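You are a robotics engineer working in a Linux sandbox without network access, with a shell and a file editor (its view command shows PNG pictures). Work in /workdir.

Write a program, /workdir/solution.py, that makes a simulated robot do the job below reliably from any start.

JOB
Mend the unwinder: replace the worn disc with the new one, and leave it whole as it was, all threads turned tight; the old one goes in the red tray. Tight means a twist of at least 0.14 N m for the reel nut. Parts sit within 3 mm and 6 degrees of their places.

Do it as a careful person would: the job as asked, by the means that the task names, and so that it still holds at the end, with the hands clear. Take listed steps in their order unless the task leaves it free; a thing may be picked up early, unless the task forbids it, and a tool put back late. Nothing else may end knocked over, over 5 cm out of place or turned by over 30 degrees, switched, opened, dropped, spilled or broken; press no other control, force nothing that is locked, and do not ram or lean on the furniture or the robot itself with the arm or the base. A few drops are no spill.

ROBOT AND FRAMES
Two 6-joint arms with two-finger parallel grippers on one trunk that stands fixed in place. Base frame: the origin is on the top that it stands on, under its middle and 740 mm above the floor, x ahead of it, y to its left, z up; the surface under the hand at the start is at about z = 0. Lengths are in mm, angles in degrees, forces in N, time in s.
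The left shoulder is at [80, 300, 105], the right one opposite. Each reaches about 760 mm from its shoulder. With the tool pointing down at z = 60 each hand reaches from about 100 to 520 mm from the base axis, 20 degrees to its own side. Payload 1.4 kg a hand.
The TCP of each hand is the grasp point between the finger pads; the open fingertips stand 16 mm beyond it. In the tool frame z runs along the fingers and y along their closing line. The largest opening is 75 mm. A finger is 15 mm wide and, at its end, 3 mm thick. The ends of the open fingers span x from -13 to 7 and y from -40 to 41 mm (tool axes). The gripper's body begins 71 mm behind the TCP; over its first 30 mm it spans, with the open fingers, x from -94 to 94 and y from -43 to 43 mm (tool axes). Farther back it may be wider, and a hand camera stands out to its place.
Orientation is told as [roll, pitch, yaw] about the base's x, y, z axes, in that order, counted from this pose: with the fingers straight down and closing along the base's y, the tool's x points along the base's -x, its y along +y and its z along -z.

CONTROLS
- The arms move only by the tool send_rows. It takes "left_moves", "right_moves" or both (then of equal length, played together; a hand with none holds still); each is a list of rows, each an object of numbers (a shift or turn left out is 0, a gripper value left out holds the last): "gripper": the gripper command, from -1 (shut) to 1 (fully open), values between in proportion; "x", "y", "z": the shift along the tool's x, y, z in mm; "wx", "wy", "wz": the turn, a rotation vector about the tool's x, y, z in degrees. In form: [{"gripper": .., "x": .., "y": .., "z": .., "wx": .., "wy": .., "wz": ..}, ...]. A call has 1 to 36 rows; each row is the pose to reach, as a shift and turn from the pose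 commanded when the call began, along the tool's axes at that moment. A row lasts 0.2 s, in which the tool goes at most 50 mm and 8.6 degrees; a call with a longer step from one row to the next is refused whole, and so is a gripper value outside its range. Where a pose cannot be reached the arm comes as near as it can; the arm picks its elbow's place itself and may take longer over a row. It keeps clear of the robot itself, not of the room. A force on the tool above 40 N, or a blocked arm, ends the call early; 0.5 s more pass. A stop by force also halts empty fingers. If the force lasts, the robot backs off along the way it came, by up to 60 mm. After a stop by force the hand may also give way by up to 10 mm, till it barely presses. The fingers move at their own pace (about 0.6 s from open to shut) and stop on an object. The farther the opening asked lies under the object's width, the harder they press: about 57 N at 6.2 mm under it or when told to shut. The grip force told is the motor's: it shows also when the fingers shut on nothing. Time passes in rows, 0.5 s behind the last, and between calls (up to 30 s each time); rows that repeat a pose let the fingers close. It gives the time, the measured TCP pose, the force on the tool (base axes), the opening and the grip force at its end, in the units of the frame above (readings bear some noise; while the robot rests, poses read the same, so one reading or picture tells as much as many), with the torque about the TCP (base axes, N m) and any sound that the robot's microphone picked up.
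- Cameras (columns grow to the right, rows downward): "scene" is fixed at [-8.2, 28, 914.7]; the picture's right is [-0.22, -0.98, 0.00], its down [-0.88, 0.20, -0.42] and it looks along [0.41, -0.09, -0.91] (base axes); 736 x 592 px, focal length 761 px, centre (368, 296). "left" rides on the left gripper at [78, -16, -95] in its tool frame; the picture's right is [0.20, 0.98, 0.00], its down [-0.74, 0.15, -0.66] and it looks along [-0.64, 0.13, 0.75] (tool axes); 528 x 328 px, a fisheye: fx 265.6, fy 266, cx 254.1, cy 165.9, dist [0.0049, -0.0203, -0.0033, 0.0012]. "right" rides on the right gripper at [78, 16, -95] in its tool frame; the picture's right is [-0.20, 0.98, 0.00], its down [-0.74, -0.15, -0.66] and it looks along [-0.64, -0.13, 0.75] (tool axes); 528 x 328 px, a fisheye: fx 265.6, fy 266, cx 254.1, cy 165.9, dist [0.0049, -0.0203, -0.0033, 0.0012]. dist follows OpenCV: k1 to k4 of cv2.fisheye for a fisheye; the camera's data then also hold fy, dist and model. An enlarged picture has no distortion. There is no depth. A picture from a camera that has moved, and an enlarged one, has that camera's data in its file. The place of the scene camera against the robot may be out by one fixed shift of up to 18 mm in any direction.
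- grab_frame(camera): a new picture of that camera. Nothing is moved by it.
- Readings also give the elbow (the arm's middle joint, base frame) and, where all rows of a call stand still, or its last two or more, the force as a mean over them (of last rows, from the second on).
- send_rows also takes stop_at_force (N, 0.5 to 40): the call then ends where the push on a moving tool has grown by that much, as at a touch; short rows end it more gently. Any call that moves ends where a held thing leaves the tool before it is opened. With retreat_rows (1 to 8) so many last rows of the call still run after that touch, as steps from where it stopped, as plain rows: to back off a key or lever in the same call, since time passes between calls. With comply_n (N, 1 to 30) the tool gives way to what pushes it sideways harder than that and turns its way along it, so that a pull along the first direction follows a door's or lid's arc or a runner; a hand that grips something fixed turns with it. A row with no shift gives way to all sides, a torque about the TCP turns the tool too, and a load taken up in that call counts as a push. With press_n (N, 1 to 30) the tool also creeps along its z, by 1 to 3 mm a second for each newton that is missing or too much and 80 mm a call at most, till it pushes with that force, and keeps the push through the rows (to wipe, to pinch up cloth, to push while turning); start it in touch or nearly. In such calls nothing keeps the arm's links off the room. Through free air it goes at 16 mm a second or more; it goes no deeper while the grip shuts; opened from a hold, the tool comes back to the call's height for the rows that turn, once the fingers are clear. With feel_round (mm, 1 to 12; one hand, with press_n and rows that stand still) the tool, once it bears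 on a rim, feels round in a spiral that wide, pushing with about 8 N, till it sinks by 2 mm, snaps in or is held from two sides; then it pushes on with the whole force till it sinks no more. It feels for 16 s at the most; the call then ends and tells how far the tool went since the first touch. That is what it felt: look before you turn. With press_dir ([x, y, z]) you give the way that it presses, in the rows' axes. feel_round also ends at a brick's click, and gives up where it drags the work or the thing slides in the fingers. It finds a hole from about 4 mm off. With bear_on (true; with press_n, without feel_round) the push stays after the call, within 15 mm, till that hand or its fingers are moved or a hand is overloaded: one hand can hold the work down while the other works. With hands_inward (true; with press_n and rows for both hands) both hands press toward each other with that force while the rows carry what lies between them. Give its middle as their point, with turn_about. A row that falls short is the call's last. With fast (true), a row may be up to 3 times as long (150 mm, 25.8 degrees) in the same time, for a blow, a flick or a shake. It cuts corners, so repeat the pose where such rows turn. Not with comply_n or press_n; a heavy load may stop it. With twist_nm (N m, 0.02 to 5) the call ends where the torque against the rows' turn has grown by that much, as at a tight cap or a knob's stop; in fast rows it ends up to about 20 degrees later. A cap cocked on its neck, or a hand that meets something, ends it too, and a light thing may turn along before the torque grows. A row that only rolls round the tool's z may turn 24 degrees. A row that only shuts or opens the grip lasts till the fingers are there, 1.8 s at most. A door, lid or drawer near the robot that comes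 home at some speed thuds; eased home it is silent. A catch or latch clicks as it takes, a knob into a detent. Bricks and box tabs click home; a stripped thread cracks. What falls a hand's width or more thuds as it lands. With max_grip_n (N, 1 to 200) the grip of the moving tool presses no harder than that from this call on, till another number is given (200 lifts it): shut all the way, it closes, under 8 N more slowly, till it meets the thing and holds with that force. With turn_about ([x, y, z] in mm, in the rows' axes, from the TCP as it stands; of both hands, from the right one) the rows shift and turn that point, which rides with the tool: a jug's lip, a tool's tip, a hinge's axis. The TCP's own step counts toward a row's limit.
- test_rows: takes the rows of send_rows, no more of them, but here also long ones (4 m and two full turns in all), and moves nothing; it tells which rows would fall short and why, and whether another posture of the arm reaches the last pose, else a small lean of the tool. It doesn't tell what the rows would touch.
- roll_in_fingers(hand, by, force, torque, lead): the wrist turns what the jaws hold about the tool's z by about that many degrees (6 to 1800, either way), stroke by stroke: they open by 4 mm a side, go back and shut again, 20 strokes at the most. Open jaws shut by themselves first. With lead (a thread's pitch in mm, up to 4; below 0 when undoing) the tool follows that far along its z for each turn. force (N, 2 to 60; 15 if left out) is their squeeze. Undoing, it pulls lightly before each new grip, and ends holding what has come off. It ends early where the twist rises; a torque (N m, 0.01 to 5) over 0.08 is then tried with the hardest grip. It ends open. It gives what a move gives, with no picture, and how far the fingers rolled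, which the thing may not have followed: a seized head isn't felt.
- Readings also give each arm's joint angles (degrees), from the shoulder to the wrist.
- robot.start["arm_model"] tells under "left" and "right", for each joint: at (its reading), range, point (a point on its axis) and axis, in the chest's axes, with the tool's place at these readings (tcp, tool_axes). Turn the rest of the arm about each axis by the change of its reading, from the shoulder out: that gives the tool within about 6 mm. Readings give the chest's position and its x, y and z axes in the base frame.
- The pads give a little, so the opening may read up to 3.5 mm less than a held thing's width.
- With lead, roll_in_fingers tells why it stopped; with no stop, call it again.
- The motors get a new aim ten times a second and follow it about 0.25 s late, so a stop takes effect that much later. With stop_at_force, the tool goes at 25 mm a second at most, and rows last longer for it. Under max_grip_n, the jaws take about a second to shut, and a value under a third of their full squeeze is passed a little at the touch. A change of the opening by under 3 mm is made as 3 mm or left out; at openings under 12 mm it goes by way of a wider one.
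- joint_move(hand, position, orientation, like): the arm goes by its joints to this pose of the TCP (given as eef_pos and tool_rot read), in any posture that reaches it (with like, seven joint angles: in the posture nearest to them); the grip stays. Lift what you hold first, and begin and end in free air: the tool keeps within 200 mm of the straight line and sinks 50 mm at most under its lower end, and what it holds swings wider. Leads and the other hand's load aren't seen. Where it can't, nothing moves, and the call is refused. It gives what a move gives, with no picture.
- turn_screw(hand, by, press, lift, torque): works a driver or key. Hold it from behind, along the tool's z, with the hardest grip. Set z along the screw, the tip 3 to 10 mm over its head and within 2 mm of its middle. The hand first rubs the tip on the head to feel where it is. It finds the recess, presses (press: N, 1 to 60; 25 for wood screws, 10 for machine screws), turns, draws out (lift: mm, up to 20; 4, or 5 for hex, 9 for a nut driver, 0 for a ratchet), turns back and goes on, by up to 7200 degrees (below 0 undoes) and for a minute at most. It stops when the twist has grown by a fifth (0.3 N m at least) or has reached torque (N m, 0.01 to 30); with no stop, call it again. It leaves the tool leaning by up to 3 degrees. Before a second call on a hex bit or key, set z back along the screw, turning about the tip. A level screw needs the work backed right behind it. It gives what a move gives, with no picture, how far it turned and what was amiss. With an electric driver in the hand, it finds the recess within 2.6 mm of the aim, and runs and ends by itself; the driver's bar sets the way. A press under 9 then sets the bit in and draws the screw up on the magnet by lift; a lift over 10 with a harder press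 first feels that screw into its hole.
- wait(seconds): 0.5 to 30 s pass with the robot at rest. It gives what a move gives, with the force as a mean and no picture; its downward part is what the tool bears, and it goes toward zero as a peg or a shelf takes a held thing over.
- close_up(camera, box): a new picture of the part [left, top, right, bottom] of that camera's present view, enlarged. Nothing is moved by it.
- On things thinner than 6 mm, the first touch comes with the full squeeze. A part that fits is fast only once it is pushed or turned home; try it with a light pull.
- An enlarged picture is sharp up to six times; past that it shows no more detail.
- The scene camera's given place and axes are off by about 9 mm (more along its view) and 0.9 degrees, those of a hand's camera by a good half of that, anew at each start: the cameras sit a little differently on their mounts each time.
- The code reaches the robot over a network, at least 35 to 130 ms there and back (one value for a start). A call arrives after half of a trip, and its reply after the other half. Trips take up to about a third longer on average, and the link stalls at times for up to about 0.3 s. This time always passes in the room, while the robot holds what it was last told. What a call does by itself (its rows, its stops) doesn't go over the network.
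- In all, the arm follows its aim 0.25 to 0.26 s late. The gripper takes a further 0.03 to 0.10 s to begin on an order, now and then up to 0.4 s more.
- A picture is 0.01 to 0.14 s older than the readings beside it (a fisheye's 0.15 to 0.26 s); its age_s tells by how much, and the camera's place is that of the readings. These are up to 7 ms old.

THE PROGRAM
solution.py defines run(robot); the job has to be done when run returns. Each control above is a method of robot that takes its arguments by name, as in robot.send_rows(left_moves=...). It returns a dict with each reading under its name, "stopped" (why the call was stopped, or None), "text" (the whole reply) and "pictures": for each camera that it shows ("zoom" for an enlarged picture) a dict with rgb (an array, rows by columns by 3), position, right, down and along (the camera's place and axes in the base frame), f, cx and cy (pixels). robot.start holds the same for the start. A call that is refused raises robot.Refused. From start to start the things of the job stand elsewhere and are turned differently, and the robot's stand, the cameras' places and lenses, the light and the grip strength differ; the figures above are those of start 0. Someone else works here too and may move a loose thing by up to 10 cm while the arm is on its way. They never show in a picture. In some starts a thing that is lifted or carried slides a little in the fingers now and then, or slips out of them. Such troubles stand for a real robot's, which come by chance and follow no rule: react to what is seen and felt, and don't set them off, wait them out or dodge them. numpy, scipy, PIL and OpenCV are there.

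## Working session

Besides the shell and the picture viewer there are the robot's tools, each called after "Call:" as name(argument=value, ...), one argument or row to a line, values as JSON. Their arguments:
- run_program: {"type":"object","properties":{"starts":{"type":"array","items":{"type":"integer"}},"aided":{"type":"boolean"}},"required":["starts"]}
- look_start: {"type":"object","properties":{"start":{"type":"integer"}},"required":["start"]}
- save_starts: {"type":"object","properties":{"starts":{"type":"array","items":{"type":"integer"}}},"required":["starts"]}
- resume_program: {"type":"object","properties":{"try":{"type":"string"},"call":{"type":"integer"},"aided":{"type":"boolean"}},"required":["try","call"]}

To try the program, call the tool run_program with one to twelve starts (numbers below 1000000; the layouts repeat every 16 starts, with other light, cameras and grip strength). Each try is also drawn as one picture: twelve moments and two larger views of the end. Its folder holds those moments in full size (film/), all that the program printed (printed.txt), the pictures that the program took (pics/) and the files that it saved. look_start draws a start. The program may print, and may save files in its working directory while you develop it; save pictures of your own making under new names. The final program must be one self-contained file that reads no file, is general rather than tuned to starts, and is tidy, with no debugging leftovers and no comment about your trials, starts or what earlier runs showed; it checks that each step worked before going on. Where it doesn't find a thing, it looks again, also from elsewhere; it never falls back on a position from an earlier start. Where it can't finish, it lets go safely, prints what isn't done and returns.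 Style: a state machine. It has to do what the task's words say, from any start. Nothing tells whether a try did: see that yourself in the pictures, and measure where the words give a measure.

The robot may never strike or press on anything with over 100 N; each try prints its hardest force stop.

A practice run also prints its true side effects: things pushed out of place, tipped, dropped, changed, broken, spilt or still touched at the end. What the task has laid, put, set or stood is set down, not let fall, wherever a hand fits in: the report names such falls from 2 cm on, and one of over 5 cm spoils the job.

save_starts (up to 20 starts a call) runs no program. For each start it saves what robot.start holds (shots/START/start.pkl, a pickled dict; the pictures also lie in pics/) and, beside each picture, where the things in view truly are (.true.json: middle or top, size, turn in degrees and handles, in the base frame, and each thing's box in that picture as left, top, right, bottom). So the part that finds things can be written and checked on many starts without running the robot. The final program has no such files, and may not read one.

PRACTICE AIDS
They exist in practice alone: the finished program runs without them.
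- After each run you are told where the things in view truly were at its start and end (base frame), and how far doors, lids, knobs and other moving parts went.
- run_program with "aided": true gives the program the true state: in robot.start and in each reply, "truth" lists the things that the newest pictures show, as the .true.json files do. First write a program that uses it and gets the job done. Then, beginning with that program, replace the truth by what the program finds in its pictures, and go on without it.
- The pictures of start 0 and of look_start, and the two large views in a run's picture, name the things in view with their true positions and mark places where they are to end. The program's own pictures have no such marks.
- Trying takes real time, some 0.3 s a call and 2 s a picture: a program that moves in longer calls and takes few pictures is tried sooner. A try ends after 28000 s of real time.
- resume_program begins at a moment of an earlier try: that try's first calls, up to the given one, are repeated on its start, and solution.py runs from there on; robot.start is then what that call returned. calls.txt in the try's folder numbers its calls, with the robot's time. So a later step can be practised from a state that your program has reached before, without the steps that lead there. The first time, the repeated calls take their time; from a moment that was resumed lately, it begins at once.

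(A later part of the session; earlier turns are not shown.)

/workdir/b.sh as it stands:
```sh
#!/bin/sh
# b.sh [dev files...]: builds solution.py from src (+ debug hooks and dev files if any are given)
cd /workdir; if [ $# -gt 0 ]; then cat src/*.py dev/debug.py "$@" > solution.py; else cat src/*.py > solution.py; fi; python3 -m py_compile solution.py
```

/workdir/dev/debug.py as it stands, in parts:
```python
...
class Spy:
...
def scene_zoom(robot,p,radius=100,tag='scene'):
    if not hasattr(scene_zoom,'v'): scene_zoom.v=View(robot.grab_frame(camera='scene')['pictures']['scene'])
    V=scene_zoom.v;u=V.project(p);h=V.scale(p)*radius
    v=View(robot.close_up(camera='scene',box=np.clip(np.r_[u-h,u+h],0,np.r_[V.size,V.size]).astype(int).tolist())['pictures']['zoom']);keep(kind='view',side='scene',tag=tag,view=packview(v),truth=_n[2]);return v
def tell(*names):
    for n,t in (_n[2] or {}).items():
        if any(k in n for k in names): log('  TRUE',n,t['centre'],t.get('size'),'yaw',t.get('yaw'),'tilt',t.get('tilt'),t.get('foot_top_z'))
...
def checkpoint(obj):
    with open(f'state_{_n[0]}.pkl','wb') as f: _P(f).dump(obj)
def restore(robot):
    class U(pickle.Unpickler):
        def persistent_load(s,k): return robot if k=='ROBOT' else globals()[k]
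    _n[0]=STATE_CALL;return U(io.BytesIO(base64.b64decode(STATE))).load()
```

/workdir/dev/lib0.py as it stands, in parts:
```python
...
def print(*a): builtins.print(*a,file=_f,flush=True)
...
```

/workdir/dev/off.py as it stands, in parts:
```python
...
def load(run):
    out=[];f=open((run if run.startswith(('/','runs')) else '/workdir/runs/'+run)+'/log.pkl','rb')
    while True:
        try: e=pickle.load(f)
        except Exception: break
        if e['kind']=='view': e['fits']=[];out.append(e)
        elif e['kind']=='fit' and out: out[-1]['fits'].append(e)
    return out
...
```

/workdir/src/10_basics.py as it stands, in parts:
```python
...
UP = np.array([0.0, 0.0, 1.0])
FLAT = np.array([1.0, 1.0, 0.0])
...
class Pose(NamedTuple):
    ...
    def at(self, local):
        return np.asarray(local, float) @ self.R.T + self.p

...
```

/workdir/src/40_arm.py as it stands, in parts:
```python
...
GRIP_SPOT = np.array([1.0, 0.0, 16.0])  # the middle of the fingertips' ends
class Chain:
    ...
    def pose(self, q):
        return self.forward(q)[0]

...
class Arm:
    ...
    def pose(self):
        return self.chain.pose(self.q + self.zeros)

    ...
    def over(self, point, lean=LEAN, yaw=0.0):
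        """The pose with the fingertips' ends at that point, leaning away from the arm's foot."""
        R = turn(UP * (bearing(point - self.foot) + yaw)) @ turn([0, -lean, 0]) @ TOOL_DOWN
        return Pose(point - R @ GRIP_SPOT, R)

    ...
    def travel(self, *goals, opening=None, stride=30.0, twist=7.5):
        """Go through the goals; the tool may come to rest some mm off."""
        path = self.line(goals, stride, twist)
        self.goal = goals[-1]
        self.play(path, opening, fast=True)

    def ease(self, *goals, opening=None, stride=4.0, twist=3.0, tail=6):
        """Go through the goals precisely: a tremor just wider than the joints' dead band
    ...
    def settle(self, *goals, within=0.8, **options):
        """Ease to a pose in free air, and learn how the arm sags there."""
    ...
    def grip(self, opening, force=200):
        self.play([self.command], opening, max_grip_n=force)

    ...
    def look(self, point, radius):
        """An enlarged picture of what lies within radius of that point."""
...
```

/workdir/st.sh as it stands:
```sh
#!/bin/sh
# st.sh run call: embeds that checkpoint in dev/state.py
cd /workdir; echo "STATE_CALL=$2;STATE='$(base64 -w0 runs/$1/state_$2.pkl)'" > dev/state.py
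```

```bash
cd /workdir && cat dev/off.py dev/ba.py mont.py; tail -5 runs/009_start3/calls.txt; ls runs/009_start3
```

```text
"""offline helpers: loads src, reads run logs"""
import glob,pickle,re,sys,time,os
for _p in sorted(glob.glob('/workdir/src/*.py')): exec(compile(open(_p).read(),_p,'exec'))
np.set_printoptions(precision=2,suppress=True,linewidth=170)
from PIL import Image,ImageDraw
def load(run):
    out=[];f=open((run if run.startswith(('/','runs')) else '/workdir/runs/'+run)+'/log.pkl','rb')
    while True:
        try: e=pickle.load(f)
        except Exception: break
        if e['kind']=='view': e['fits']=[];out.append(e)
        elif e['kind']=='fit' and out: out[-1]['fits'].append(e)
    return out
def unpack(e):
    d=dict(e['view']);v=View.__new__(View);v.__dict__.update(d);v.rgb=cv2.imdecode(d['png'],1);v.fingers=cv2.imdecode(d['fpng'],0)
    v.smooth=cv2.GaussianBlur(v.rgb.astype(np.float32),(0,0),.8);v.camera=Pose(*d['camera']);v.tool=d['tool'] and Pose(*d['tool']);return v
def dots(im,uv,ok):
    for u,o in zip(uv,ok): cv2.circle(im,tuple(np.round(u*16).astype(int).tolist()),18,(0,255,0) if o else (255,0,255),-1,cv2.LINE_AA,4)
    return im
def overlay(v,shape,pose,others=(),im=None):
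    o=Outline(v,shape,pose,others);im=v.rgb.copy() if im is None else im
    if not len(o.points): return im
    e,w=o.search(1.5);return dots(im,o.pixels,(w>0)&(np.abs(e)<1.2))
def sheet(items,cols=4,size=400,out='/workdir/pics/a.png'):
    rows=(len(items)+cols-1)//cols;M=Image.new('RGB',(size*min(cols,len(items)),size*rows))
    for k,(t,a) in enumerate(items):
        i=Image.fromarray(a);s=size/max(i.size);i=i.resize((int(i.width*s),int(i.height*s)),Image.LANCZOS)
        M.paste(i,(size*(k%cols),size*(k//cols)));ImageDraw.Draw(M).text((size*(k%cols)+3,size*(k//cols)+3),str(t),fill=(255,255,0),stroke_width=1,stroke_fill=(0,0,0))
    M.save(out)
if __name__=='__main__':
    L=load(sys.argv[1])
    if len(sys.argv)==2: print(' | '.join(f"{e['call']} {e['side'][0]} {e['tag'][:22]}" for e in L))
    else:
        items=[]
        for e in L:
            if re.fullmatch(sys.argv[2],str(e['call'])) or (not sys.argv[2][0].isdigit() and re.search(sys.argv[2],e['tag'])):
                v=unpack(e);im=v.rgb.copy()
                if len(sys.argv)<6:
                    for f in e['fits']: dots(im,f['uv'],f['ok'])
                    cv2.drawContours(im,cv2.findContours(v.fingers,cv2.RETR_LIST,cv2.CHAIN_APPROX_SIMPLE)[0],-1,(0,200,255),1)
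                items.append((f"{e['call']} {e['tag'][:30]}",im))
        sheet(items,int(sys.argv[3]),int(sys.argv[4]))
def bundle(obs,build,D,free,iters=5,sigs=(3,2,1.5)):
    """obs: list of [V,p,R,(key)]; refines D[free] with the poses marginalised"""
    for it in range(iters):
        A=np.eye(len(free))*.05;b=np.zeros(len(free));qs=[];rs=[]
        for o in obs:
            V=o[0];bl=(lambda d:build(d,o[3])) if len(o)>3 else build;m=bl(D);p,R,F=fit(V,m,o[1],o[2],sigs=sigs,sr=20);o[1],o[2]=p,R
            W,uv,n,Q,I=outline(V,m,p,R);e,w0=search(V,uv,n,Q,2.5 if it<2 else 1.5);w=w0/(1+(e/(2. if it<2 else .8))**2)**2
            d=(W-V.C)@V.R;g=np.c_[n,-np.sum(n*d[:,:2],1)/d[:,2]]*(V.f/d[:,2:])@V.R.T
            J=np.c_[g,np.cross(W-p,g)*np.pi/180];eye=R.T@(V.C-p);X=edges(m,eye)[0];Xl=(W-p)@R;Jd=[]
            for k in free:
                m2=bl({**D,k:D[k]+.001});X2,_,_,_,I2=edges(m2,eye)
                j=(np.linalg.norm(Xl[:,None]-X2[None],axis=2)+1e3*(I[:,None]!=I2[None])).argmin(1)
                Jd.append(np.clip(np.sum(((X2[j]-Xl)@R.T)*g,1)/.001,-50,50))
            Jd=np.array(Jd).T;Hi=np.linalg.inv(J.T@(J*w[:,None])+np.eye(6)*1e-3);B=Jd.T@(J*w[:,None])
            A+=Jd.T@(Jd*w[:,None])-B@Hi@B.T;b+=Jd.T@(w*e)-B@Hi@J.T@(w*e);qs.append(F['q']);rs.append(F['res'][F['ok']].std())
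        x=np.linalg.solve(A,b)
        for k,v in zip(free,x): D[k]+=v
    sd=np.sqrt(np.diag(np.linalg.inv(A)))*.3
    print({k:f'{D[k]:.2f}~{s:.2f}' for k,s in zip(free,sd)},'q',np.round([np.min(qs),np.mean(qs)],2),'rms',np.round(np.mean(rs),2))
import sys
from PIL import Image, ImageDraw
def mont(files,out,cols=3,scale=1.0):
    ims=[Image.open(f).convert('RGB') for f in files]
    ims=[i.resize((int(i.width*scale),int(i.height*scale)),Image.LANCZOS) if scale!=1 else i for i in ims]
    w=max(i.width for i in ims);h=max(i.height for i in ims)
    rows=(len(ims)+cols-1)//cols
    M=Image.new('RGB',(w*cols,h*rows))
    for k,i in enumerate(ims):
        M.paste(i,(w*(k%cols),h*(k//cols)))
        ImageDraw.Draw(M).text((w*(k%cols)+3,h*(k//cols)+3),'/'.join(files[k].split('/')[-3:])[-44:],fill=(255,0,255))
    M.save(out)
if __name__=='__main__':
    mont(sys.argv[4:],sys.argv[1],int(sys.argv[2]),float(sys.argv[3]))
184 408.8 s send_rows
185 408.9 s close_up
186 409.0 s close_up
187 409.1 s grab_frame
188 409.3 s close_up
calls.txt
film
film.png
log.pkl
log.txt
pics
printed.txt
solution.py
state_128.pkl
state_131.pkl
state_159.pkl
state_162.pkl
state_188.pkl
```

```bash
cd /workdir && python3 dev/off.py runs/009_start3 && python3 dev/off.py runs/009_start3 '106|110|117|128|131|141|148|159|161|162|173|179|180|183|186|188' 4 380 raw; tail -30 runs/009_start3/log.txt
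```

```text
106 r park<run<<module> | 110 r park<run<<module> | 112 r park<run<<module> | 116 r survey<take<run | 117 r survey<take<run | 119 r survey<take<run | 120 r survey<take<run | 122 r survey<take<run | 123 r survey<take<run | 128 r take<run<<module> | 130 r take<run<<module> | 131 r take<run<<module> | 137 r park<run<<module> | 141 r park<run<<module> | 143 r park<run<<module> | 147 r survey<take<run | 148 r survey<take<run | 150 r survey<take<run | 151 r survey<take<run | 153 r survey<take<run | 154 r survey<take<run | 159 r take<run<<module> | 161 r take<run<<module> | 162 r take<run<<module> | 169 r park<run<<module> | 173 r park<run<<module> | 175 r park<run<<module> | 179 r survey<run<<module> | 180 r survey<run<<module> | 182 r survey<run<<module> | 183 r survey<run<<module> | 185 r survey<run<<module> | 186 r survey<run<<module> | 188 s scene
[145 332s]   r travel<park<run p [ 282.6 -125.5  157.1] miss [-0.4  1.2  1.5] [ 0.5 -0.5  0.9] dq [ 0.3 -0.4  0.6 -0.4 -0.2 -0.7] F [-1.1 -1.9 -1.8] Mz 0.05 w 74.9 0.1
[146 335s]   r ease<survey<take p [ 288.2 -125.   148.4] miss [1.7 0.2 0.1] [ 0.1  0.  -0.3] dq [-0.1  0.4 -0.   0.1  0.   0.1] F [1.  0.7 1.4] Mz -0.03 w 74.9 0.0
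[149 340s]   r ease<survey<take p [ 280.  -123.6  155.8] miss [0.6 0.1 1.3] [0.2 0.  0.2] dq [-0.1  0.1  0.1  0.1 -0.2 -0.4] F [1.5 1.5 1.1] Mz 0.01 w 74.9 0.1
[152 343s]   r ease<survey<take p [ 283.6 -127.6  128.2] miss [ 0.6 -0.8  0.1] [-0.2  0.  -0.1] dq [-0.   0.2  0.2  0.2  0.2 -0.1] F [0.5 0.1 0.1] Mz 0.02 w 74.9 0.1
[155 348s]   r ease<settle<take p [ 284.4 -126.3  100.3] miss [1.4 0.5 2.2] [ 0.3 -0.4  0.2] dq [-0.  -0.1  0.1 -0.  -0.  -0.3] F [0.3 0.6 0.6] Mz 0.0 w 74.9 0.0
[156 352s]   r ease<settle<take p [ 283.2 -127.6   97.9] miss [ 0.2 -0.8 -0.2] [ 0.  -0.1 -0.1] dq [-0.1 -0.2  0.4 -0.1 -0.  -0.3] F [-0.3 -0.3  0.7] Mz 0.03 w 74.9 0.0
[157 356s]   r ease<settle<take p [ 283.1 -126.9   97.1] miss [ 0.1 -0.2 -1. ] [-0.1  0.3 -0. ] dq [-0.2  0.2  0.2  0.  -0.1 -0.3] F [0.4 0.2 0.5] Mz -0.02 w 74.9 0.0
[158 357s]   r grip<take<run p [ 283.  -126.7   97.2] miss [ 0.   0.  -0.9] [-0.1  0.3 -0. ] dq [-0.1  0.2  0.2  0.  -0.1 -0.2] F [ 0.7  0.6 -0.5] Mz -0.01 w 41.0 58.4
[159 357s]   TRUE string reel [297.0, -123.0, 70.0] [104.0, 104.0, 44.0] yaw -79.0 tilt 0 [48.0, 92.0]
[160 363s]   r ease<take<run p [ 281.8 -127.7  176.2] miss [-1.2 -1.  -1.4] [-0.3  0.5 -0. ] dq [-0.2  0.2  0.3  0.3 -0.1 -0.3] F [ 0.2  0.5 -0.3] Mz 0.04 w 41.0 58.3
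[162 363s]   TRUE unwinder base [297.0, -123.0, 59.0] [150.0, 130.0, 118.0] yaw -79.0 tilt 0 [0.0, 119.0]
[162 363s]   TRUE string reel [295.0, -124.0, 149.0] [104.0, 104.0, 44.0] yaw -79.0 tilt 0 [127.0, 171.0]
[163 365s]   r travel<park<run p [281.5  24.  176.4] miss [-0.9 -2.2 -1. ] [ 0.7 -0.1 -1. ] dq [-0.3 -1.3  2.3 -1.4 -0.1  0.6] F [-2.1 -3.2 -4.3] Mz -0.07 w 41.0 58.0
[164 367s]   r travel<park<run p [277.4  18.2  70.2] miss [-5.  -8.1  0.3] [-1.6  1.3 -0.7] dq [-0.2 -0.2  0.2  2.3  0.   0.4] F [ 0.5  0.9 -0.3] Mz -0.01 w 41.0 57.7
[165 371s]   r ease<settle<park p [280.7  24.1  58. ] miss [-1.7 -2.1 -1.9] [-0.4  0.3 -0. ] dq [-0.1  0.   0.7  0.1  0.  -0.2] F [ 0.8  1.4 -1.4] Mz 0.04 w 41.0 57.9
[166 374s]   r ease<settle<park p [280.8  24.8  56. ] miss [-1.6 -1.4 -3.9] [-0.4  0.5  0. ] dq [-0.1  0.3  0.9 -0.  -0.1 -0.2] F [-0.4 -1.5 -2.4] Mz 0.0 w 41.0 58.1
[167 378s]   r ease<settle<park p [282.5  25.7  58.2] miss [ 0.1 -0.6 -1.6] [-0.3  0.3 -0.1] dq [-0.2  0.5  0.6  0.2 -0.1 -0.2] F [-0.5 -0.8 -1.8] Mz 0.01 w 41.0 57.4
[168 382s]   r ease<settle<park p [281.1  25.3  57.9] miss [-1.4 -0.9 -1.9] [-0.4  0.2  0.1] dq [-0.   0.5  0.9  0.2 -0.1 -0.2] F [ 0.   0.4 -1.3] Mz -0.01 w 41.0 57.9
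[170 386s]   r ease<park<run p [282.2  25.5  51.4] miss [-0.2 -0.7  5.6] [ 0.1 -0.1 -0.1] dq [-0.2 -0.1  0.1  1.1 -0.1 -0.1] F [0.3 0.7 1.9] Mz -0.01 w 41.0 58.3
[171 386s]   r grip<park<run p [283.6  28.1  51.5] miss [1.1 1.9 5.6] [ 0.7 -0.4 -0.1] dq [-0.1 -0.1  0.2  0.3 -0.1 -0.1] F [0.7 0.7 0.1] Mz 0.02 w 74.9 0.1
[172 390s]   r ease<park<run p [285.4  29.6  83.8] miss [2.9 3.4 3.9] [ 0.9 -0.7  0. ] dq [-0.2  0.3  0.1 -0.3 -0.1 -0.3] F [-0.5 -0.7 -0.4] Mz -0.03 w 74.9 0.0
[173 390s]   TRUE string reel [294.0, 29.0, 22.0] [104.0, 104.0, 44.0] yaw -61.0 tilt 0 [0.0, 44.0]
[174 393s]   r ease<park<run p [286.7  30.5  96.8] miss [1.7 0.9 1.3] [ 0.5 -0.5 -0.2] dq [-0.2  0.1  0.8 -0.4  0.1 -0. ] F [1.6 1.6 0.5] Mz -0.06 w 74.9 0.1
[176 395s]   r travel<park<run p [280.8  28.9 158.1] miss [-1.6  2.6  2.7] [-0.1  0.1  2.5] dq [ 0.2  0.9 -0.7  1.1 -0.9 -2.3] F [2.7 4.3 2.3] Mz 0.05 w 74.9 0.0
[177 397s]   r travel<park<run p [ 285.6 -122.2  160.4] miss [2.7 4.5 4.8] [ 0.7 -0.5 -0.4] dq [ 0.1  0.9 -0.7  0.2 -0.1  0.5] F [1.2 2.7 0.7] Mz -0.05 w 74.9 0.0
[178 400s]   r ease<survey<run p [ 288.1 -124.2  151.5] miss [1.6 1.  3.3] [ 0.6 -0.8 -0. ] dq [-0.2  0.   0.3 -0.1 -0.1 -0.2] F [0.8 1.4 1. ] Mz -0.02 w 74.9 0.0
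[181 404s]   r ease<survey<run p [ 281.1 -122.5  158.5] miss [1.7 1.2 3.9] [ 0.8 -0.7 -0.1] dq [-0.3 -0.   0.4 -0.2 -0.2 -0.2] F [-0.4 -0.9 -0.4] Mz -0.03 w 74.9 0.0
[184 409s]   r ease<survey<run p [ 284.6 -126.2  109.4] miss [1.6 0.6 3.8] [ 0.4 -0.6  0. ] dq [-0.2  0.1  0.2  0.2 -0.1 -0.3] F [-0.1 -0.6 -1.3] Mz -0.02 w 74.9 0.1
[186 409s]   TRUE reel hub [297.0, -124.0, 55.0] [56.0, 53.0, 31.0] yaw -79.0 tilt 0 [39.0, 70.0]
[186 409s] ['unwinder base', 'new disc', 'reel hub', 'string reel', 'centring bush', 'reel nut', 'worn disc', 'spares board', 'unwinder leaflet', 'towel', 'red tray']
```

View /workdir/pics/a.png

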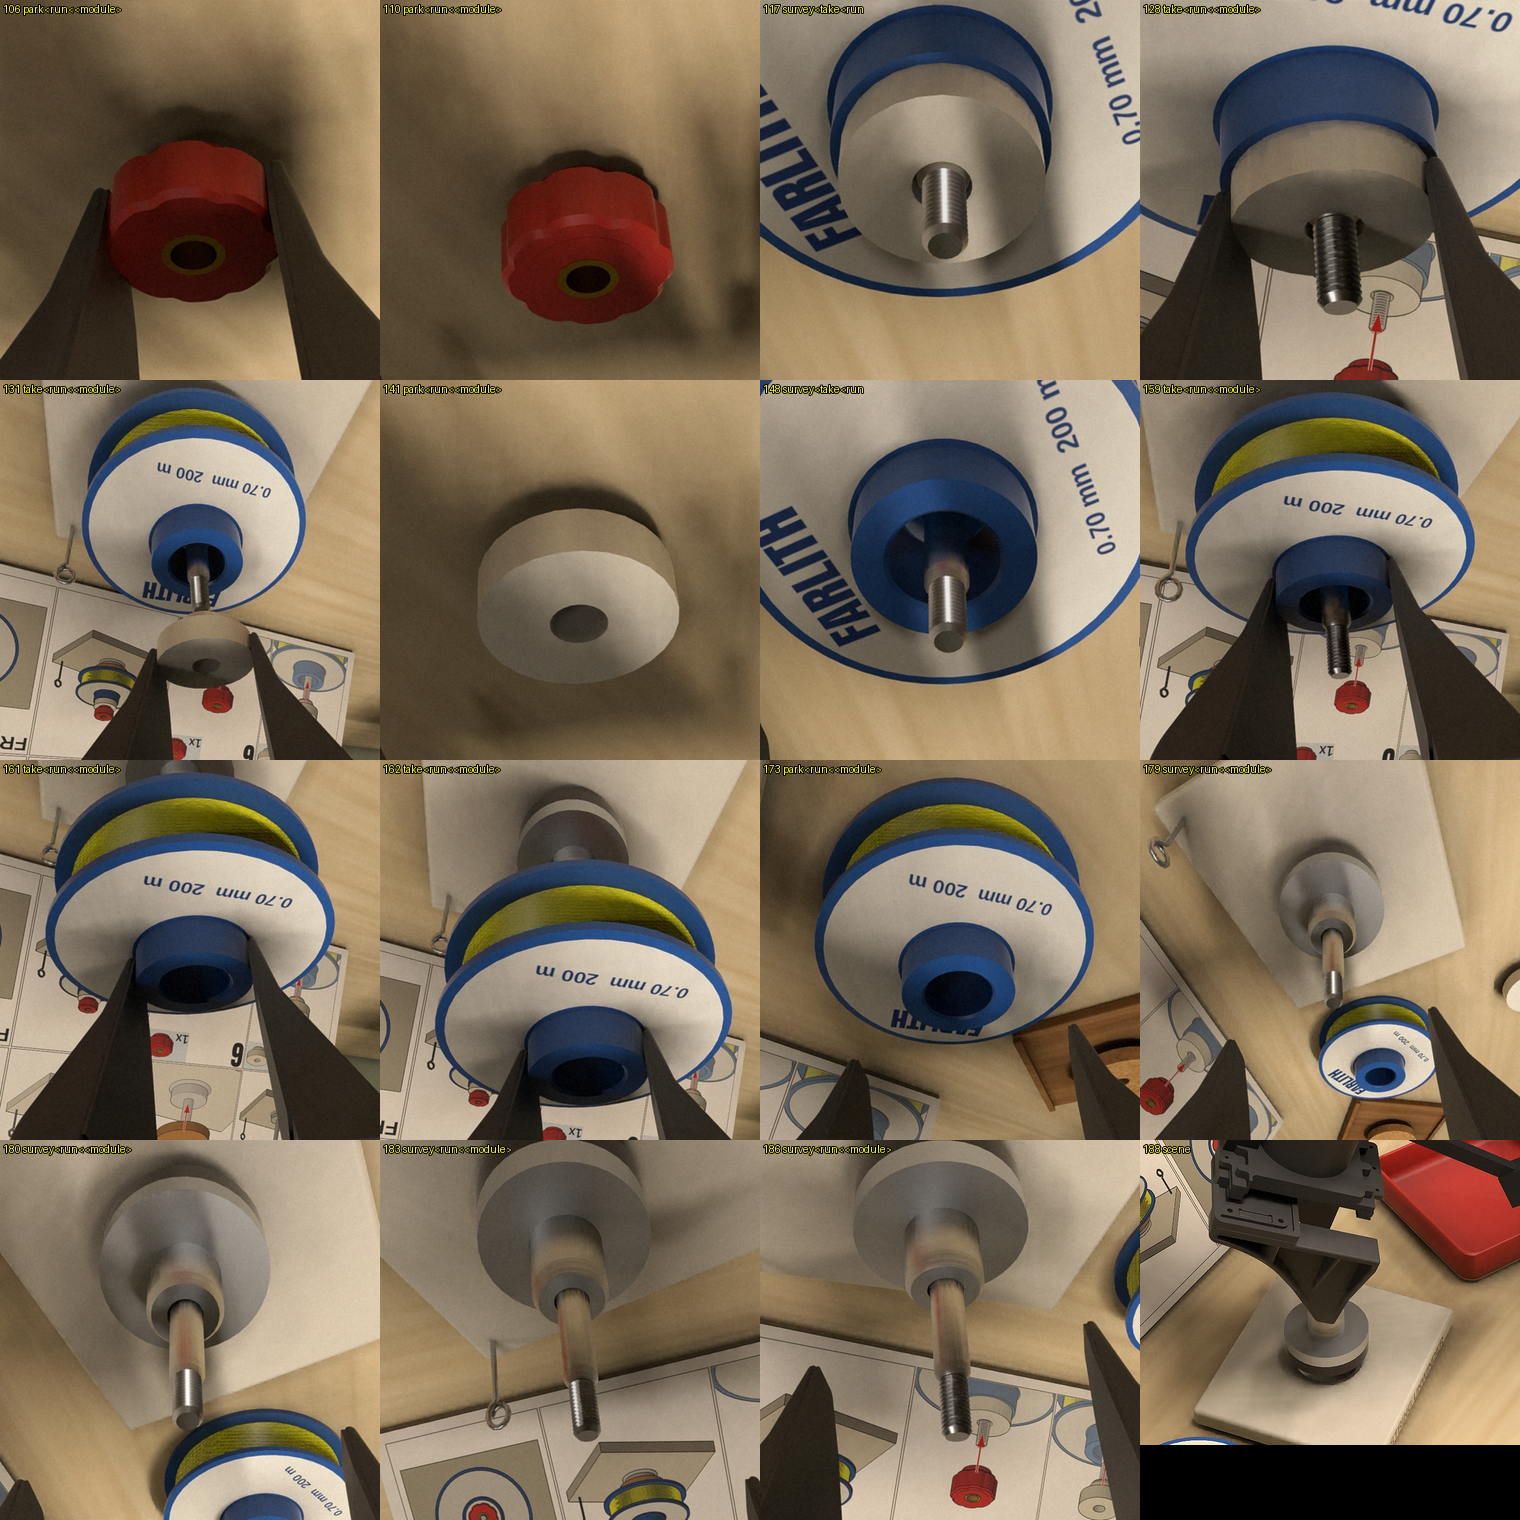

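```bash
cd /workdir && python3 - <<'E'
import json,glob
for s in range(16):
    T={}
    for f in glob.glob(f'shots/{s}/pics/*.true.json'):
        j=json.load(open(f));j=j if isinstance(j,list) else j.get('things',j)
        for t in j:
            if 'centre' in t: T[t['name']]=t
    print(s,' | '.join(f"{k[:9]} {T[k]['centre'][0]:.0f},{T[k]['centre'][1]:.0f},{T[k].get('yaw')}" for k in('unwinder base','new disc','spares board','red tray','unwinder leaflet','towel','t-shirt') if k in T))
print(T.keys())
E
cat > dev/e8.py <<'E'
def run(robot):
    robot=Spy(robot);A,st=restore(robot)
    def park(xy,h,high,name,w,z0=0):
        p=np.array([*xy,z0]);A.travel(A.over(p*FLAT+UP*high));A.travel(A.over(p+UP*(h+20)))
        A.settle(A.over(p+UP*(h+10)));A.look(A.pose.at(GRIP_SPOT),w);A.ease(A.over(p+UP*(h-4)),stride=2.5,tail=4);A.grip(75);A.ease(A.over(p+UP*(h+30)),stride=8,tail=3)
        A.look(p+UP*h,w);tell(name)
        A.ease(A.over(p+UP*(h+65),5,40),stride=8,tail=3,twist=10);A.look(p+UP*h,w);A.look(p+UP*h,100)
        A.travel(A.over(p+UP*140));A.look(p+UP*h,120);A.travel(A.over(st.at(UP*140)))
    def survey(z):
        for lean,yaw,h in ((8,50,132),(30,-40,140),(20,0,140),(20,0,z+30)):
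            A.ease(A.over(st.at(UP*h),lean,yaw),stride=8,twist=15,tail=4);A.look(st.at(UP*50),110);A.look(st.at(UP*(z+118)/2),(118-z)/2+22)
    def take(z,top,name,w,sv=True):
        if sv: survey(z)
        A.settle(A.over(st.at(UP*z)));A.look(A.pose.at(GRIP_SPOT),w);A.grip(0);A.look(A.pose.at(GRIP_SPOT),w);tell(name);checkpoint((A,st))
        A.ease(A.over(st.at(UP*top)),stride=5);A.look(A.pose.at(GRIP_SPOT),w);A.look(st.at(UP*70),85);tell(name,'base');checkpoint((A,st))
    take(54,137,'hub',40,False);park((200,70),15,137,'hub',40)
    take(32,130,'worn',40)
    t=_n[2]['red tray']['centre'];park((t[0]-10,t[1]),2,130,'worn',40,4.)
    survey(32);scene_zoom(robot,st.at(UP*60));A.travel(A.over(st.at(UP*140)),A.over(A.foot+[230,-60,150],10));checkpoint((A,st))
E
./st.sh 009_start3 188; ./b.sh dev/state.py dev/e8.py
```

```text
0 unwinder  370,29,-66.0 | new disc 352,233,79.0 | spares bo 352,233,-101.0 | red tray 337,-252,-101.0 | unwinder  615,-23,-88.0 | towel 355,529,None
1 unwinder  290,98,-118.0 | new disc 422,391,92.0 | spares bo 422,391,-88.0 | red tray 377,-103,-64.0 | unwinder  624,126,-86.0 | towel 405,679,None
2 unwinder  293,83,-143.0 | new disc 386,301,107.0 | spares bo 386,301,-73.0 | red tray 388,-259,-97.0 | unwinder  595,12,-90.0 | towel 355,579,None
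3 unwinder  297,-123,-79.0 | new disc 303,182,66.0 | spares bo 303,182,-114.0 | red tray 290,-332,-114.0 | unwinder  520,-76,-89.0 | towel 305,479,None
4 unwinder  303,-49,-152.0 | new disc 470,254,79.0 | spares bo 470,254,-101.0 | red tray 378,-255,-66.0 | unwinder  643,-114,-92.0 | towel 405,529,None
5 unwinder  351,-148,-73.0 | new disc 358,78,101.0 | spares bo 358,78,-79.0 | red tray 311,-410,-110.0 | unwinder  557,-260,-87.0 | towel 305,379,None
6 unwinder  250,-79,-53.0 | new disc 291,127,63.0 | spares bo 291,127,-117.0 | red tray 324,-407,-62.0 | unwinder  580,-102,-97.0 | towel 355,429,None
7 unwinder  387,-72,-135.0 | new disc 362,196,126.0 | spares bo 362,196,-54.0 | red tray 382,-337,-54.0 | unwinder  609,-60,-92.0 | towel 355,479,None
8 unwinder  224,-139,-163.0 | new disc 317,64,83.0 | spares bo 317,64,-97.0 | red tray 360,-469,-65.0 | unwinder  621,-156,-89.0 | towel 355,379,None
9 unwinder  263,118,-95.0 | new disc 430,290,89.0 | spares bo 430,290,-91.0 | red tray 404,-227,-69.0 | unwinder  621,-75,-94.0 | towel 405,579,None
10 unwinder  317,3,-62.0 | new disc 240,272,83.0 | spares bo 240,272,-97.0 | red tray 291,-269,-65.0 | unwinder  527,37,-90.0 | towel 255,579,None
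11 unwinder  179,-97,-98.0 | new disc 361,117,111.0 | spares bo 361,117,-69.0 | red tray 318,-360,-57.0 | unwinder  580,-101,-92.0 | towel 355,429,None
12 unwinder  210,-139,-133.0 | new disc 290,145,80.0 | spares bo 290,145,-100.0 | red tray 304,-363,-108.0 | unwinder  580,-167,-82.0 | towel 355,429,None
13 unwinder  201,-72,-126.0 | new disc 344,190,94.0 | spares bo 344,190,-86.0 | red tray 317,-301,-103.0 | unwinder  609,-130,-89.0 | towel 355,479,None
14 unwinder  165,2,-77.0 | new disc 355,251,95.0 | spares bo 355,251,-85.0 | red tray 283,-253,-78.0 | unwinder  514,-55,-90.0 | towel 305,529,None
15 unwinder  293,79,-36.0 | new disc 419,375,73.0 | spares bo 419,375,-107.0 | red tray 428,-149,-83.0 | unwinder  650,47,-96.0 | towel 405,679,None
dict_keys(['unwinder base', 'new disc', 'string reel', 'centring bush', 'reel nut', 'spares board', 'red t-shirt', 'red tray', 'unwinder leaflet', 'towel'])
```

Call:
resume_program(
  try="009_start3",
  call=188,
  aided=true,
)

```text
start 3: the program ran to its end; ended at 560 s after 80 calls; force stops 0; side effects: none; picture: runs/010_start3/film.png
truly, at the start (base frame, mm): unwinder base middle [297.0, -123.0, 59.0], turned -79.0 degrees; new disc middle [303.0, 182.0, 21.0], turned 66.0 degrees; string reel middle [297.0, -123.0, 70.0], turned -79.0 degrees; centring bush middle [297.0, -123.0, 93.0], turned -79.0 degrees; reel nut middle [297.0, -123.0, 112.0], turned -79.0 degrees; red tray top [290.0, -332.0, 4.0], turned 66.0 degrees; red tray middle [290.0, -332.0, 15.0], turned -114.0 degrees; spares board middle [303.0, 182.0, 8.0], turned -114.0 degrees; towel middle [305.0, 479.0, 22.0], its own corners [[214.0, 462.0, 4.0], [268.0, 528.0, 4.0], [254.0, 563.0, 13.0], [434.0, 388.0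, 10.0]], 25% lying open; unwinder leaflet middle [520.0, -76.0, 133.0], turned -89.0 degrees; red t-shirt middle [317.0, -644.0, 32.0], its own corners (two of the hem, then the upper outer ends) [[396.0, -640.0, 1.0], [324.0, -648.0, 1.0], [268.0, -546.0, 1.0], [372.0, -721.0, 1.0]], the middle of its top edge [233.0, -622.0, 5.0], 21% lying open
truly, at the end (base frame, mm): unwinder base middle [297.0, -123.0, 59.0], turned -79.0 degrees; new disc middle [303.0, 182.0, 21.0], turned 66.0 degrees; reel hub middle [209.0, 67.0, 16.0], turned -47.0 degrees; string reel middle [296.0, 29.0, 22.0], turned -61.0 degrees; centring bush middle [171.0, -11.0, 10.0], turned -46.0 degrees; reel nut middle [119.0, -70.0, 9.0], turned 96.0 degrees; worn disc middle [292.0, -334.0, 9.0], turned -123.0 degrees; red tray top [290.0, -336.0, 4.0], turned 66.0 degrees; red tray middle [290.0, -336.0, 15.0], turned -114.0 degrees; spares board middle [303.0, 182.0, 8.0], turned -114.0 degrees; towel middle [305.0, 479.0, 22.0], its own corners [[214.0, 462.0, 4.0], [268.0, 528.0, 4.0], [254.0, 563.0, 13.0], [434.0, 388.0, 10.0]], 25% lying open; red t-shirt middle [317.0, -644.0, 32.0], its own corners (two of the hem, then the upper outer ends) [[396.0, -640.0, 1.0], [324.0, -648.0, 1.0], [268.0, -546.0, 1.0], [372.0, -721.0, 1.0]], the middle of its top edge [233.0, -622.0, 5.0], 21% lying open; unwinder leaflet middle [520.0, -76.0, 133.0], turned -89.0 degrees
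```

```bash
cd /workdir && python3 dev/off.py runs/010_start3 | tr '|' '\n' | awk '{printf "%s%s ", $1, substr($3,1,2)}'; grep -E "TRUE|TEXT|grip" runs/010_start3/log.txt | cut -c1-170; python3 dev/off.py runs/010_start3 '[0-9]+' 7 230 raw
```

```text
193ta 195ta 197ta 198ta 204pa 208pa 210pa 211pa 213pa 216su 217su 219su 220su 222su 223su 225su 226su 231ta 233ta 235ta 236ta 243pa 247pa 249pa 250pa 252pa 255su 256su 258su 259su 261su 262su 264su 265su 267sc [194 427s]   r grip<take<run p [ 283.6 -125.2   70.9] miss [0.6 1.6 1.3] [ 0.4 -0.2  0. ] dq [-0.1 -0.   0.1 -0.1 -0.1 -0.1] F [ 0.1 -0.4  0. ] Mz -0.01 w 22.7 58.2
[195 427s]   TRUE reel hub [296.0, -123.0, 55.0] [56.0, 53.0, 31.0] yaw -79.0 tilt 0 [39.0, 70.0]
[198 434s]   TRUE unwinder base [297.0, -123.0, 59.0] [150.0, 130.0, 118.0] yaw -79.0 tilt 0 [0.0, 119.0]
[198 434s]   TRUE reel hub [294.0, -124.0, 135.0] [56.0, 53.0, 31.0] yaw -78.0 tilt 1 [119.0, 151.0]
[206 454s]   r grip<park<run p [199.   68.8  35. ] miss [0.6 3.  8.7] [ 1.2 -0.2 -0.1] dq [-0.1 -0.9  0.1  0.4 -0.3 -0.1] F [ 0.3 -0.7  0.3] Mz 0.01 w 74.6 0.1
[208 458s]   TRUE reel hub [209.0, 67.0, 16.0] [56.0, 53.0, 31.0] yaw -47.0 tilt 0 [0.0, 31.0]
[232 499s]   r grip<take<run p [ 284.8 -120.5   53.8] miss [1.8 6.3 6.2] [ 3.1  0.8 -1.6] dq [-1.1 -0.5 -0.6 -0.3 -2.1  1.5] F [ 4.3 -3.3  2.4] Mz -0.07 w 54.4 58.0
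[233 499s]   TRUE worn disc [297.0, -119.0, 43.0] [56.0, 53.0, 9.0] yaw -81.0 tilt 1 [38.0, 49.0]
[236 506s]   TRUE unwinder base [297.0, -123.0, 59.0] [150.0, 130.0, 118.0] yaw -79.0 tilt 0 [0.0, 119.0]
[236 506s]   TRUE worn disc [292.0, -126.0, 131.0] [56.0, 53.0, 9.0] yaw -77.0 tilt 4 [125.0, 138.0]
[245 530s]   r grip<park<run p [ 277.9 -332.2   22.3] miss [ 2.4 -0.9  4.9] [-0.  -0.8 -0.2] dq [-0.5 -0.4 -0.4  0.2 -0.2 -0.3] F [0.6 0.3 2. ] Mz -0.02 w 74.9 0.1
[247 533s]   TRUE worn disc [292.0, -334.0, 9.0] [56.0, 53.0, 9.0] yaw -123.0 tilt 0 [4.0, 13.0]
```

View /workdir/pics/a.png

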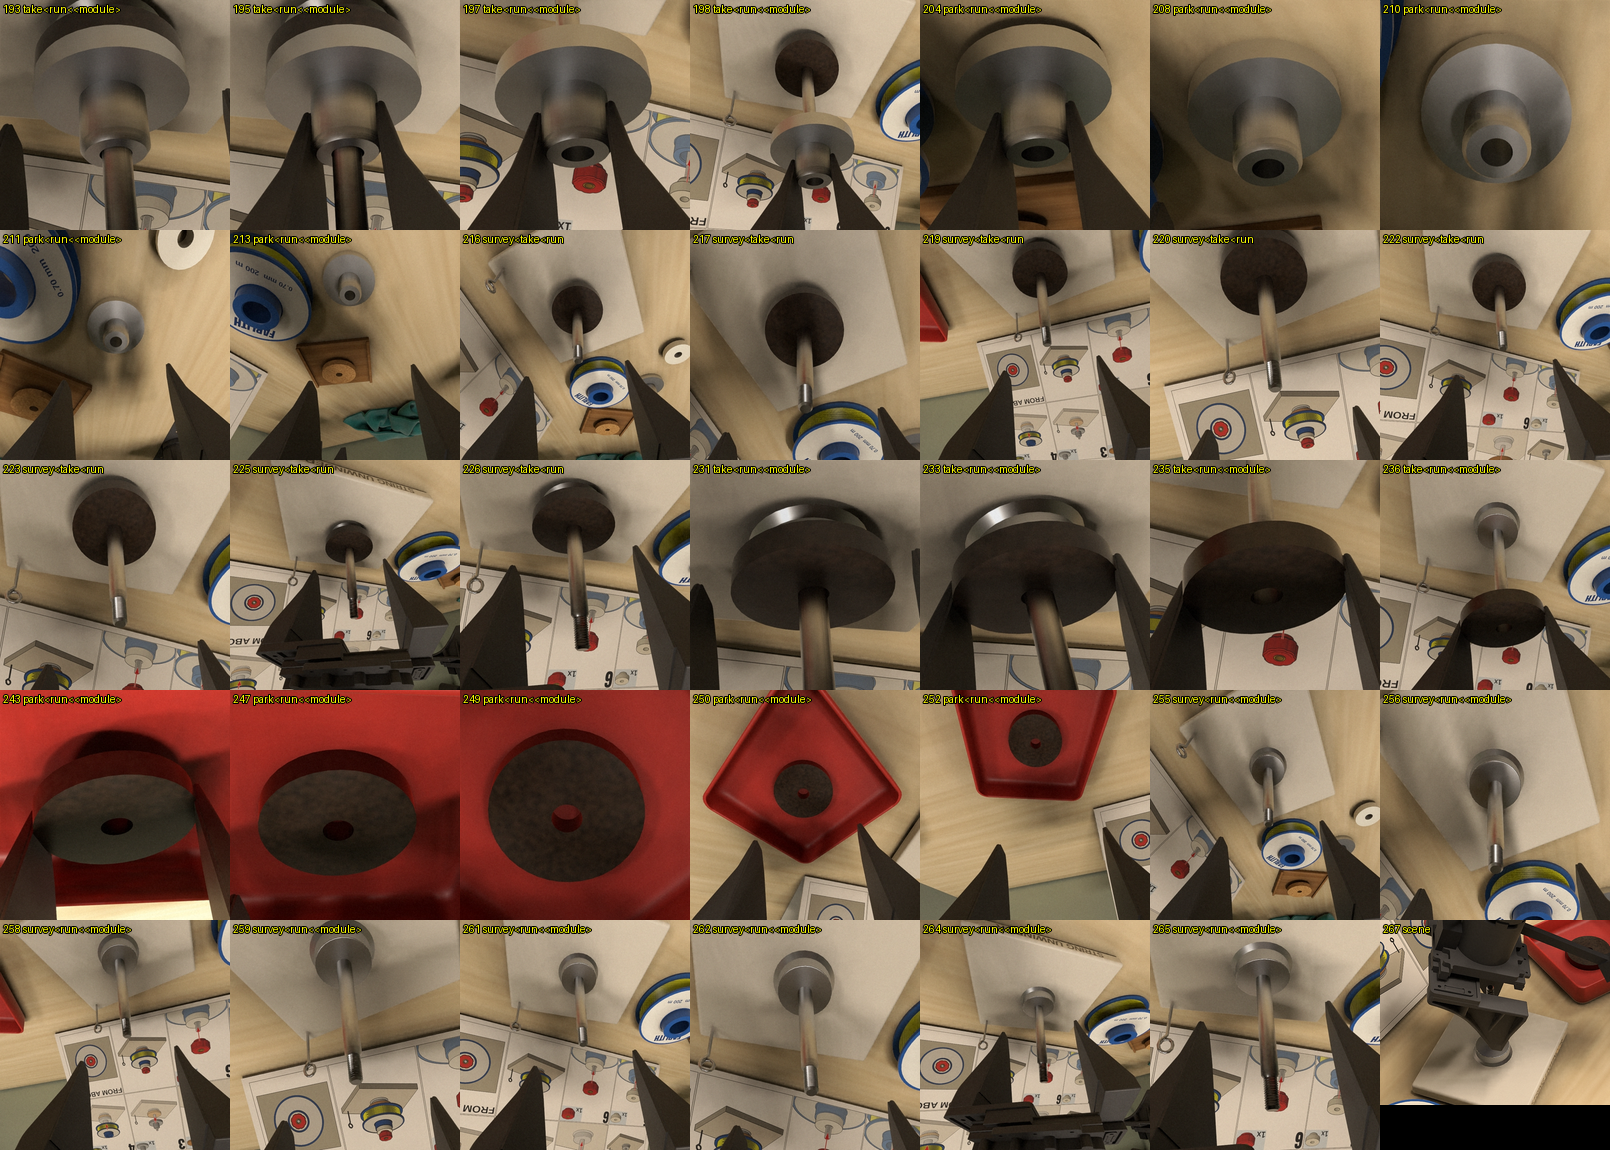

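```bash
cd /workdir && grep -E "^\[(22[4-9]|23[0-6]|24[0-7]) " runs/010_start3/log.txt | cut -c1-190; python3 dev/off.py runs/010_start3 '225|264|267|265' 2 700 raw
```

```text
[224 481s]   r ease<survey<take p [ 284.4 -126.6   79.5] miss [1.4 0.2 1.9] [ 0.2 -0.3 -0.3] dq [-0.3 -0.1  0.4  0.  -0.1 -0.1] F [-0.6 -0.8 -0.1] Mz 0.02 w 74.6 0.1
[227 486s]   r ease<settle<take p [ 285.2 -126.1   50.5] miss [2.2 0.6 2.9] [ 0.3 -0.5 -0.2] dq [-0.2 -0.2  0.3  0.1  0.  -0.2] F [-0.5 -0.2 -1. ] Mz -0.02 w 74.6 0.0
[228 490s]   r ease<settle<take p [ 285.1 -126.4   48.8] miss [2.1 0.3 1.2] [-0.1 -0.6 -0.1] dq [-0.1 -0.1  0.2 -0.1  0.5 -0.2] F [1.8 0.3 0.4] Mz -0.02 w 74.6 0.2
[229 494s]   r ease<settle<take p [ 284.7 -126.1   48.4] miss [1.7 0.6 0.8] [ 0.2 -0.4 -0.1] dq [-0.2 -0.1  0.2 -0.3  0.4 -0.2] F [0.4 0.  0.6] Mz 0.01 w 74.6 0.3
[230 497s]   r ease<settle<take p [ 283.8 -126.8   47. ] miss [ 0.8 -0.1 -0.6] [-0.1 -0.2 -0. ] dq [-0.2 -0.   0.3 -0.5  0.6 -0.2] F [-1.4 -1.2 -1.4] Mz 0.02 w 74.6 0.8
[232 499s]   r grip<take<run p [ 284.8 -120.5   53.8] miss [1.8 6.3 6.2] [ 3.1  0.8 -1.6] dq [-1.1 -0.5 -0.6 -0.3 -2.1  1.5] F [ 4.3 -3.3  2.4] Mz -0.07 w 54.4 58.0
[233 499s]   TRUE worn disc [297.0, -119.0, 43.0] [56.0, 53.0, 9.0] yaw -81.0 tilt 1 [38.0, 49.0]
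[234 506s]   r ease<take<run p [ 280.9 -127.   142.6] miss [-2.  -0.2 -3. ] [-0.1  0.7  0.3] dq [-0.2  0.   0.7 -0.2 -0.1 -0.3] F [ 0.1  0.1 -1.1] Mz 0.0 w 54.1 55.3
[236 506s]   TRUE unwinder base [297.0, -123.0, 59.0] [150.0, 130.0, 118.0] yaw -79.0 tilt 0 [0.0, 119.0]
[236 506s]   TRUE worn disc [292.0, -126.0, 131.0] [56.0, 53.0, 9.0] yaw -77.0 tilt 4 [125.0, 138.0]
[240 518s]   r ease<settle<park p [ 275.1 -330.2   30. ] miss [-0.4  1.1 -1.4] [0.2 0.2 0. ] dq [-0.1  0.3  0.5 -0.4 -0.  -0.1] F [-2.7  0.7 -1.2] Mz 0.0 w 54.1 55.4
[241 521s]   r ease<settle<park p [ 276.6 -331.8   32. ] miss [ 1.1 -0.5  0.6] [ 0.1 -0.1  0.1] dq [-0.3  0.4  0.1 -0.3 -0.1 -0.4] F [-0.8  1.1 -0.6] Mz 0.02 w 53.8 55.6
[242 525s]   r ease<settle<park p [ 274.4 -331.5   31.9] miss [-1.1 -0.1  0.5] [-0.   0.  -0.1] dq [-0.3  0.   0.3 -0.1 -0.  -0.2] F [-2.   0.4 -0.7] Mz 0.01 w 53.8 55.7
[244 529s]   r ease<park<run p [ 276.8 -332.4   21.9] miss [ 1.3 -1.1  4.6] [-0.2 -0.5 -0.3] dq [-0.4 -0.3 -0.4  0.4  0.1 -0.2] F [-0.5  0.7  2.8] Mz -0.01 w 53.8 55.2
[245 530s]   r grip<park<run p [ 277.9 -332.2   22.3] miss [ 2.4 -0.9  4.9] [-0.  -0.8 -0.2] dq [-0.5 -0.4 -0.4  0.2 -0.2 -0.3] F [0.6 0.3 2. ] Mz -0.02 w 74.9 0.1
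[246 533s]   r ease<park<run p [ 275.9 -332.    53. ] miss [ 0.4 -0.7  1.7] [ 0.  -0.4  0.1] dq [-0.5 -0.1  0.2 -0.3 -0.3 -0.6] F [1.  0.5 0.3] Mz 0.01 w 74.9 0.1
[247 533s]   TRUE worn disc [292.0, -334.0, 9.0] [56.0, 53.0, 9.0] yaw -123.0 tilt 0 [4.0, 13.0]
```

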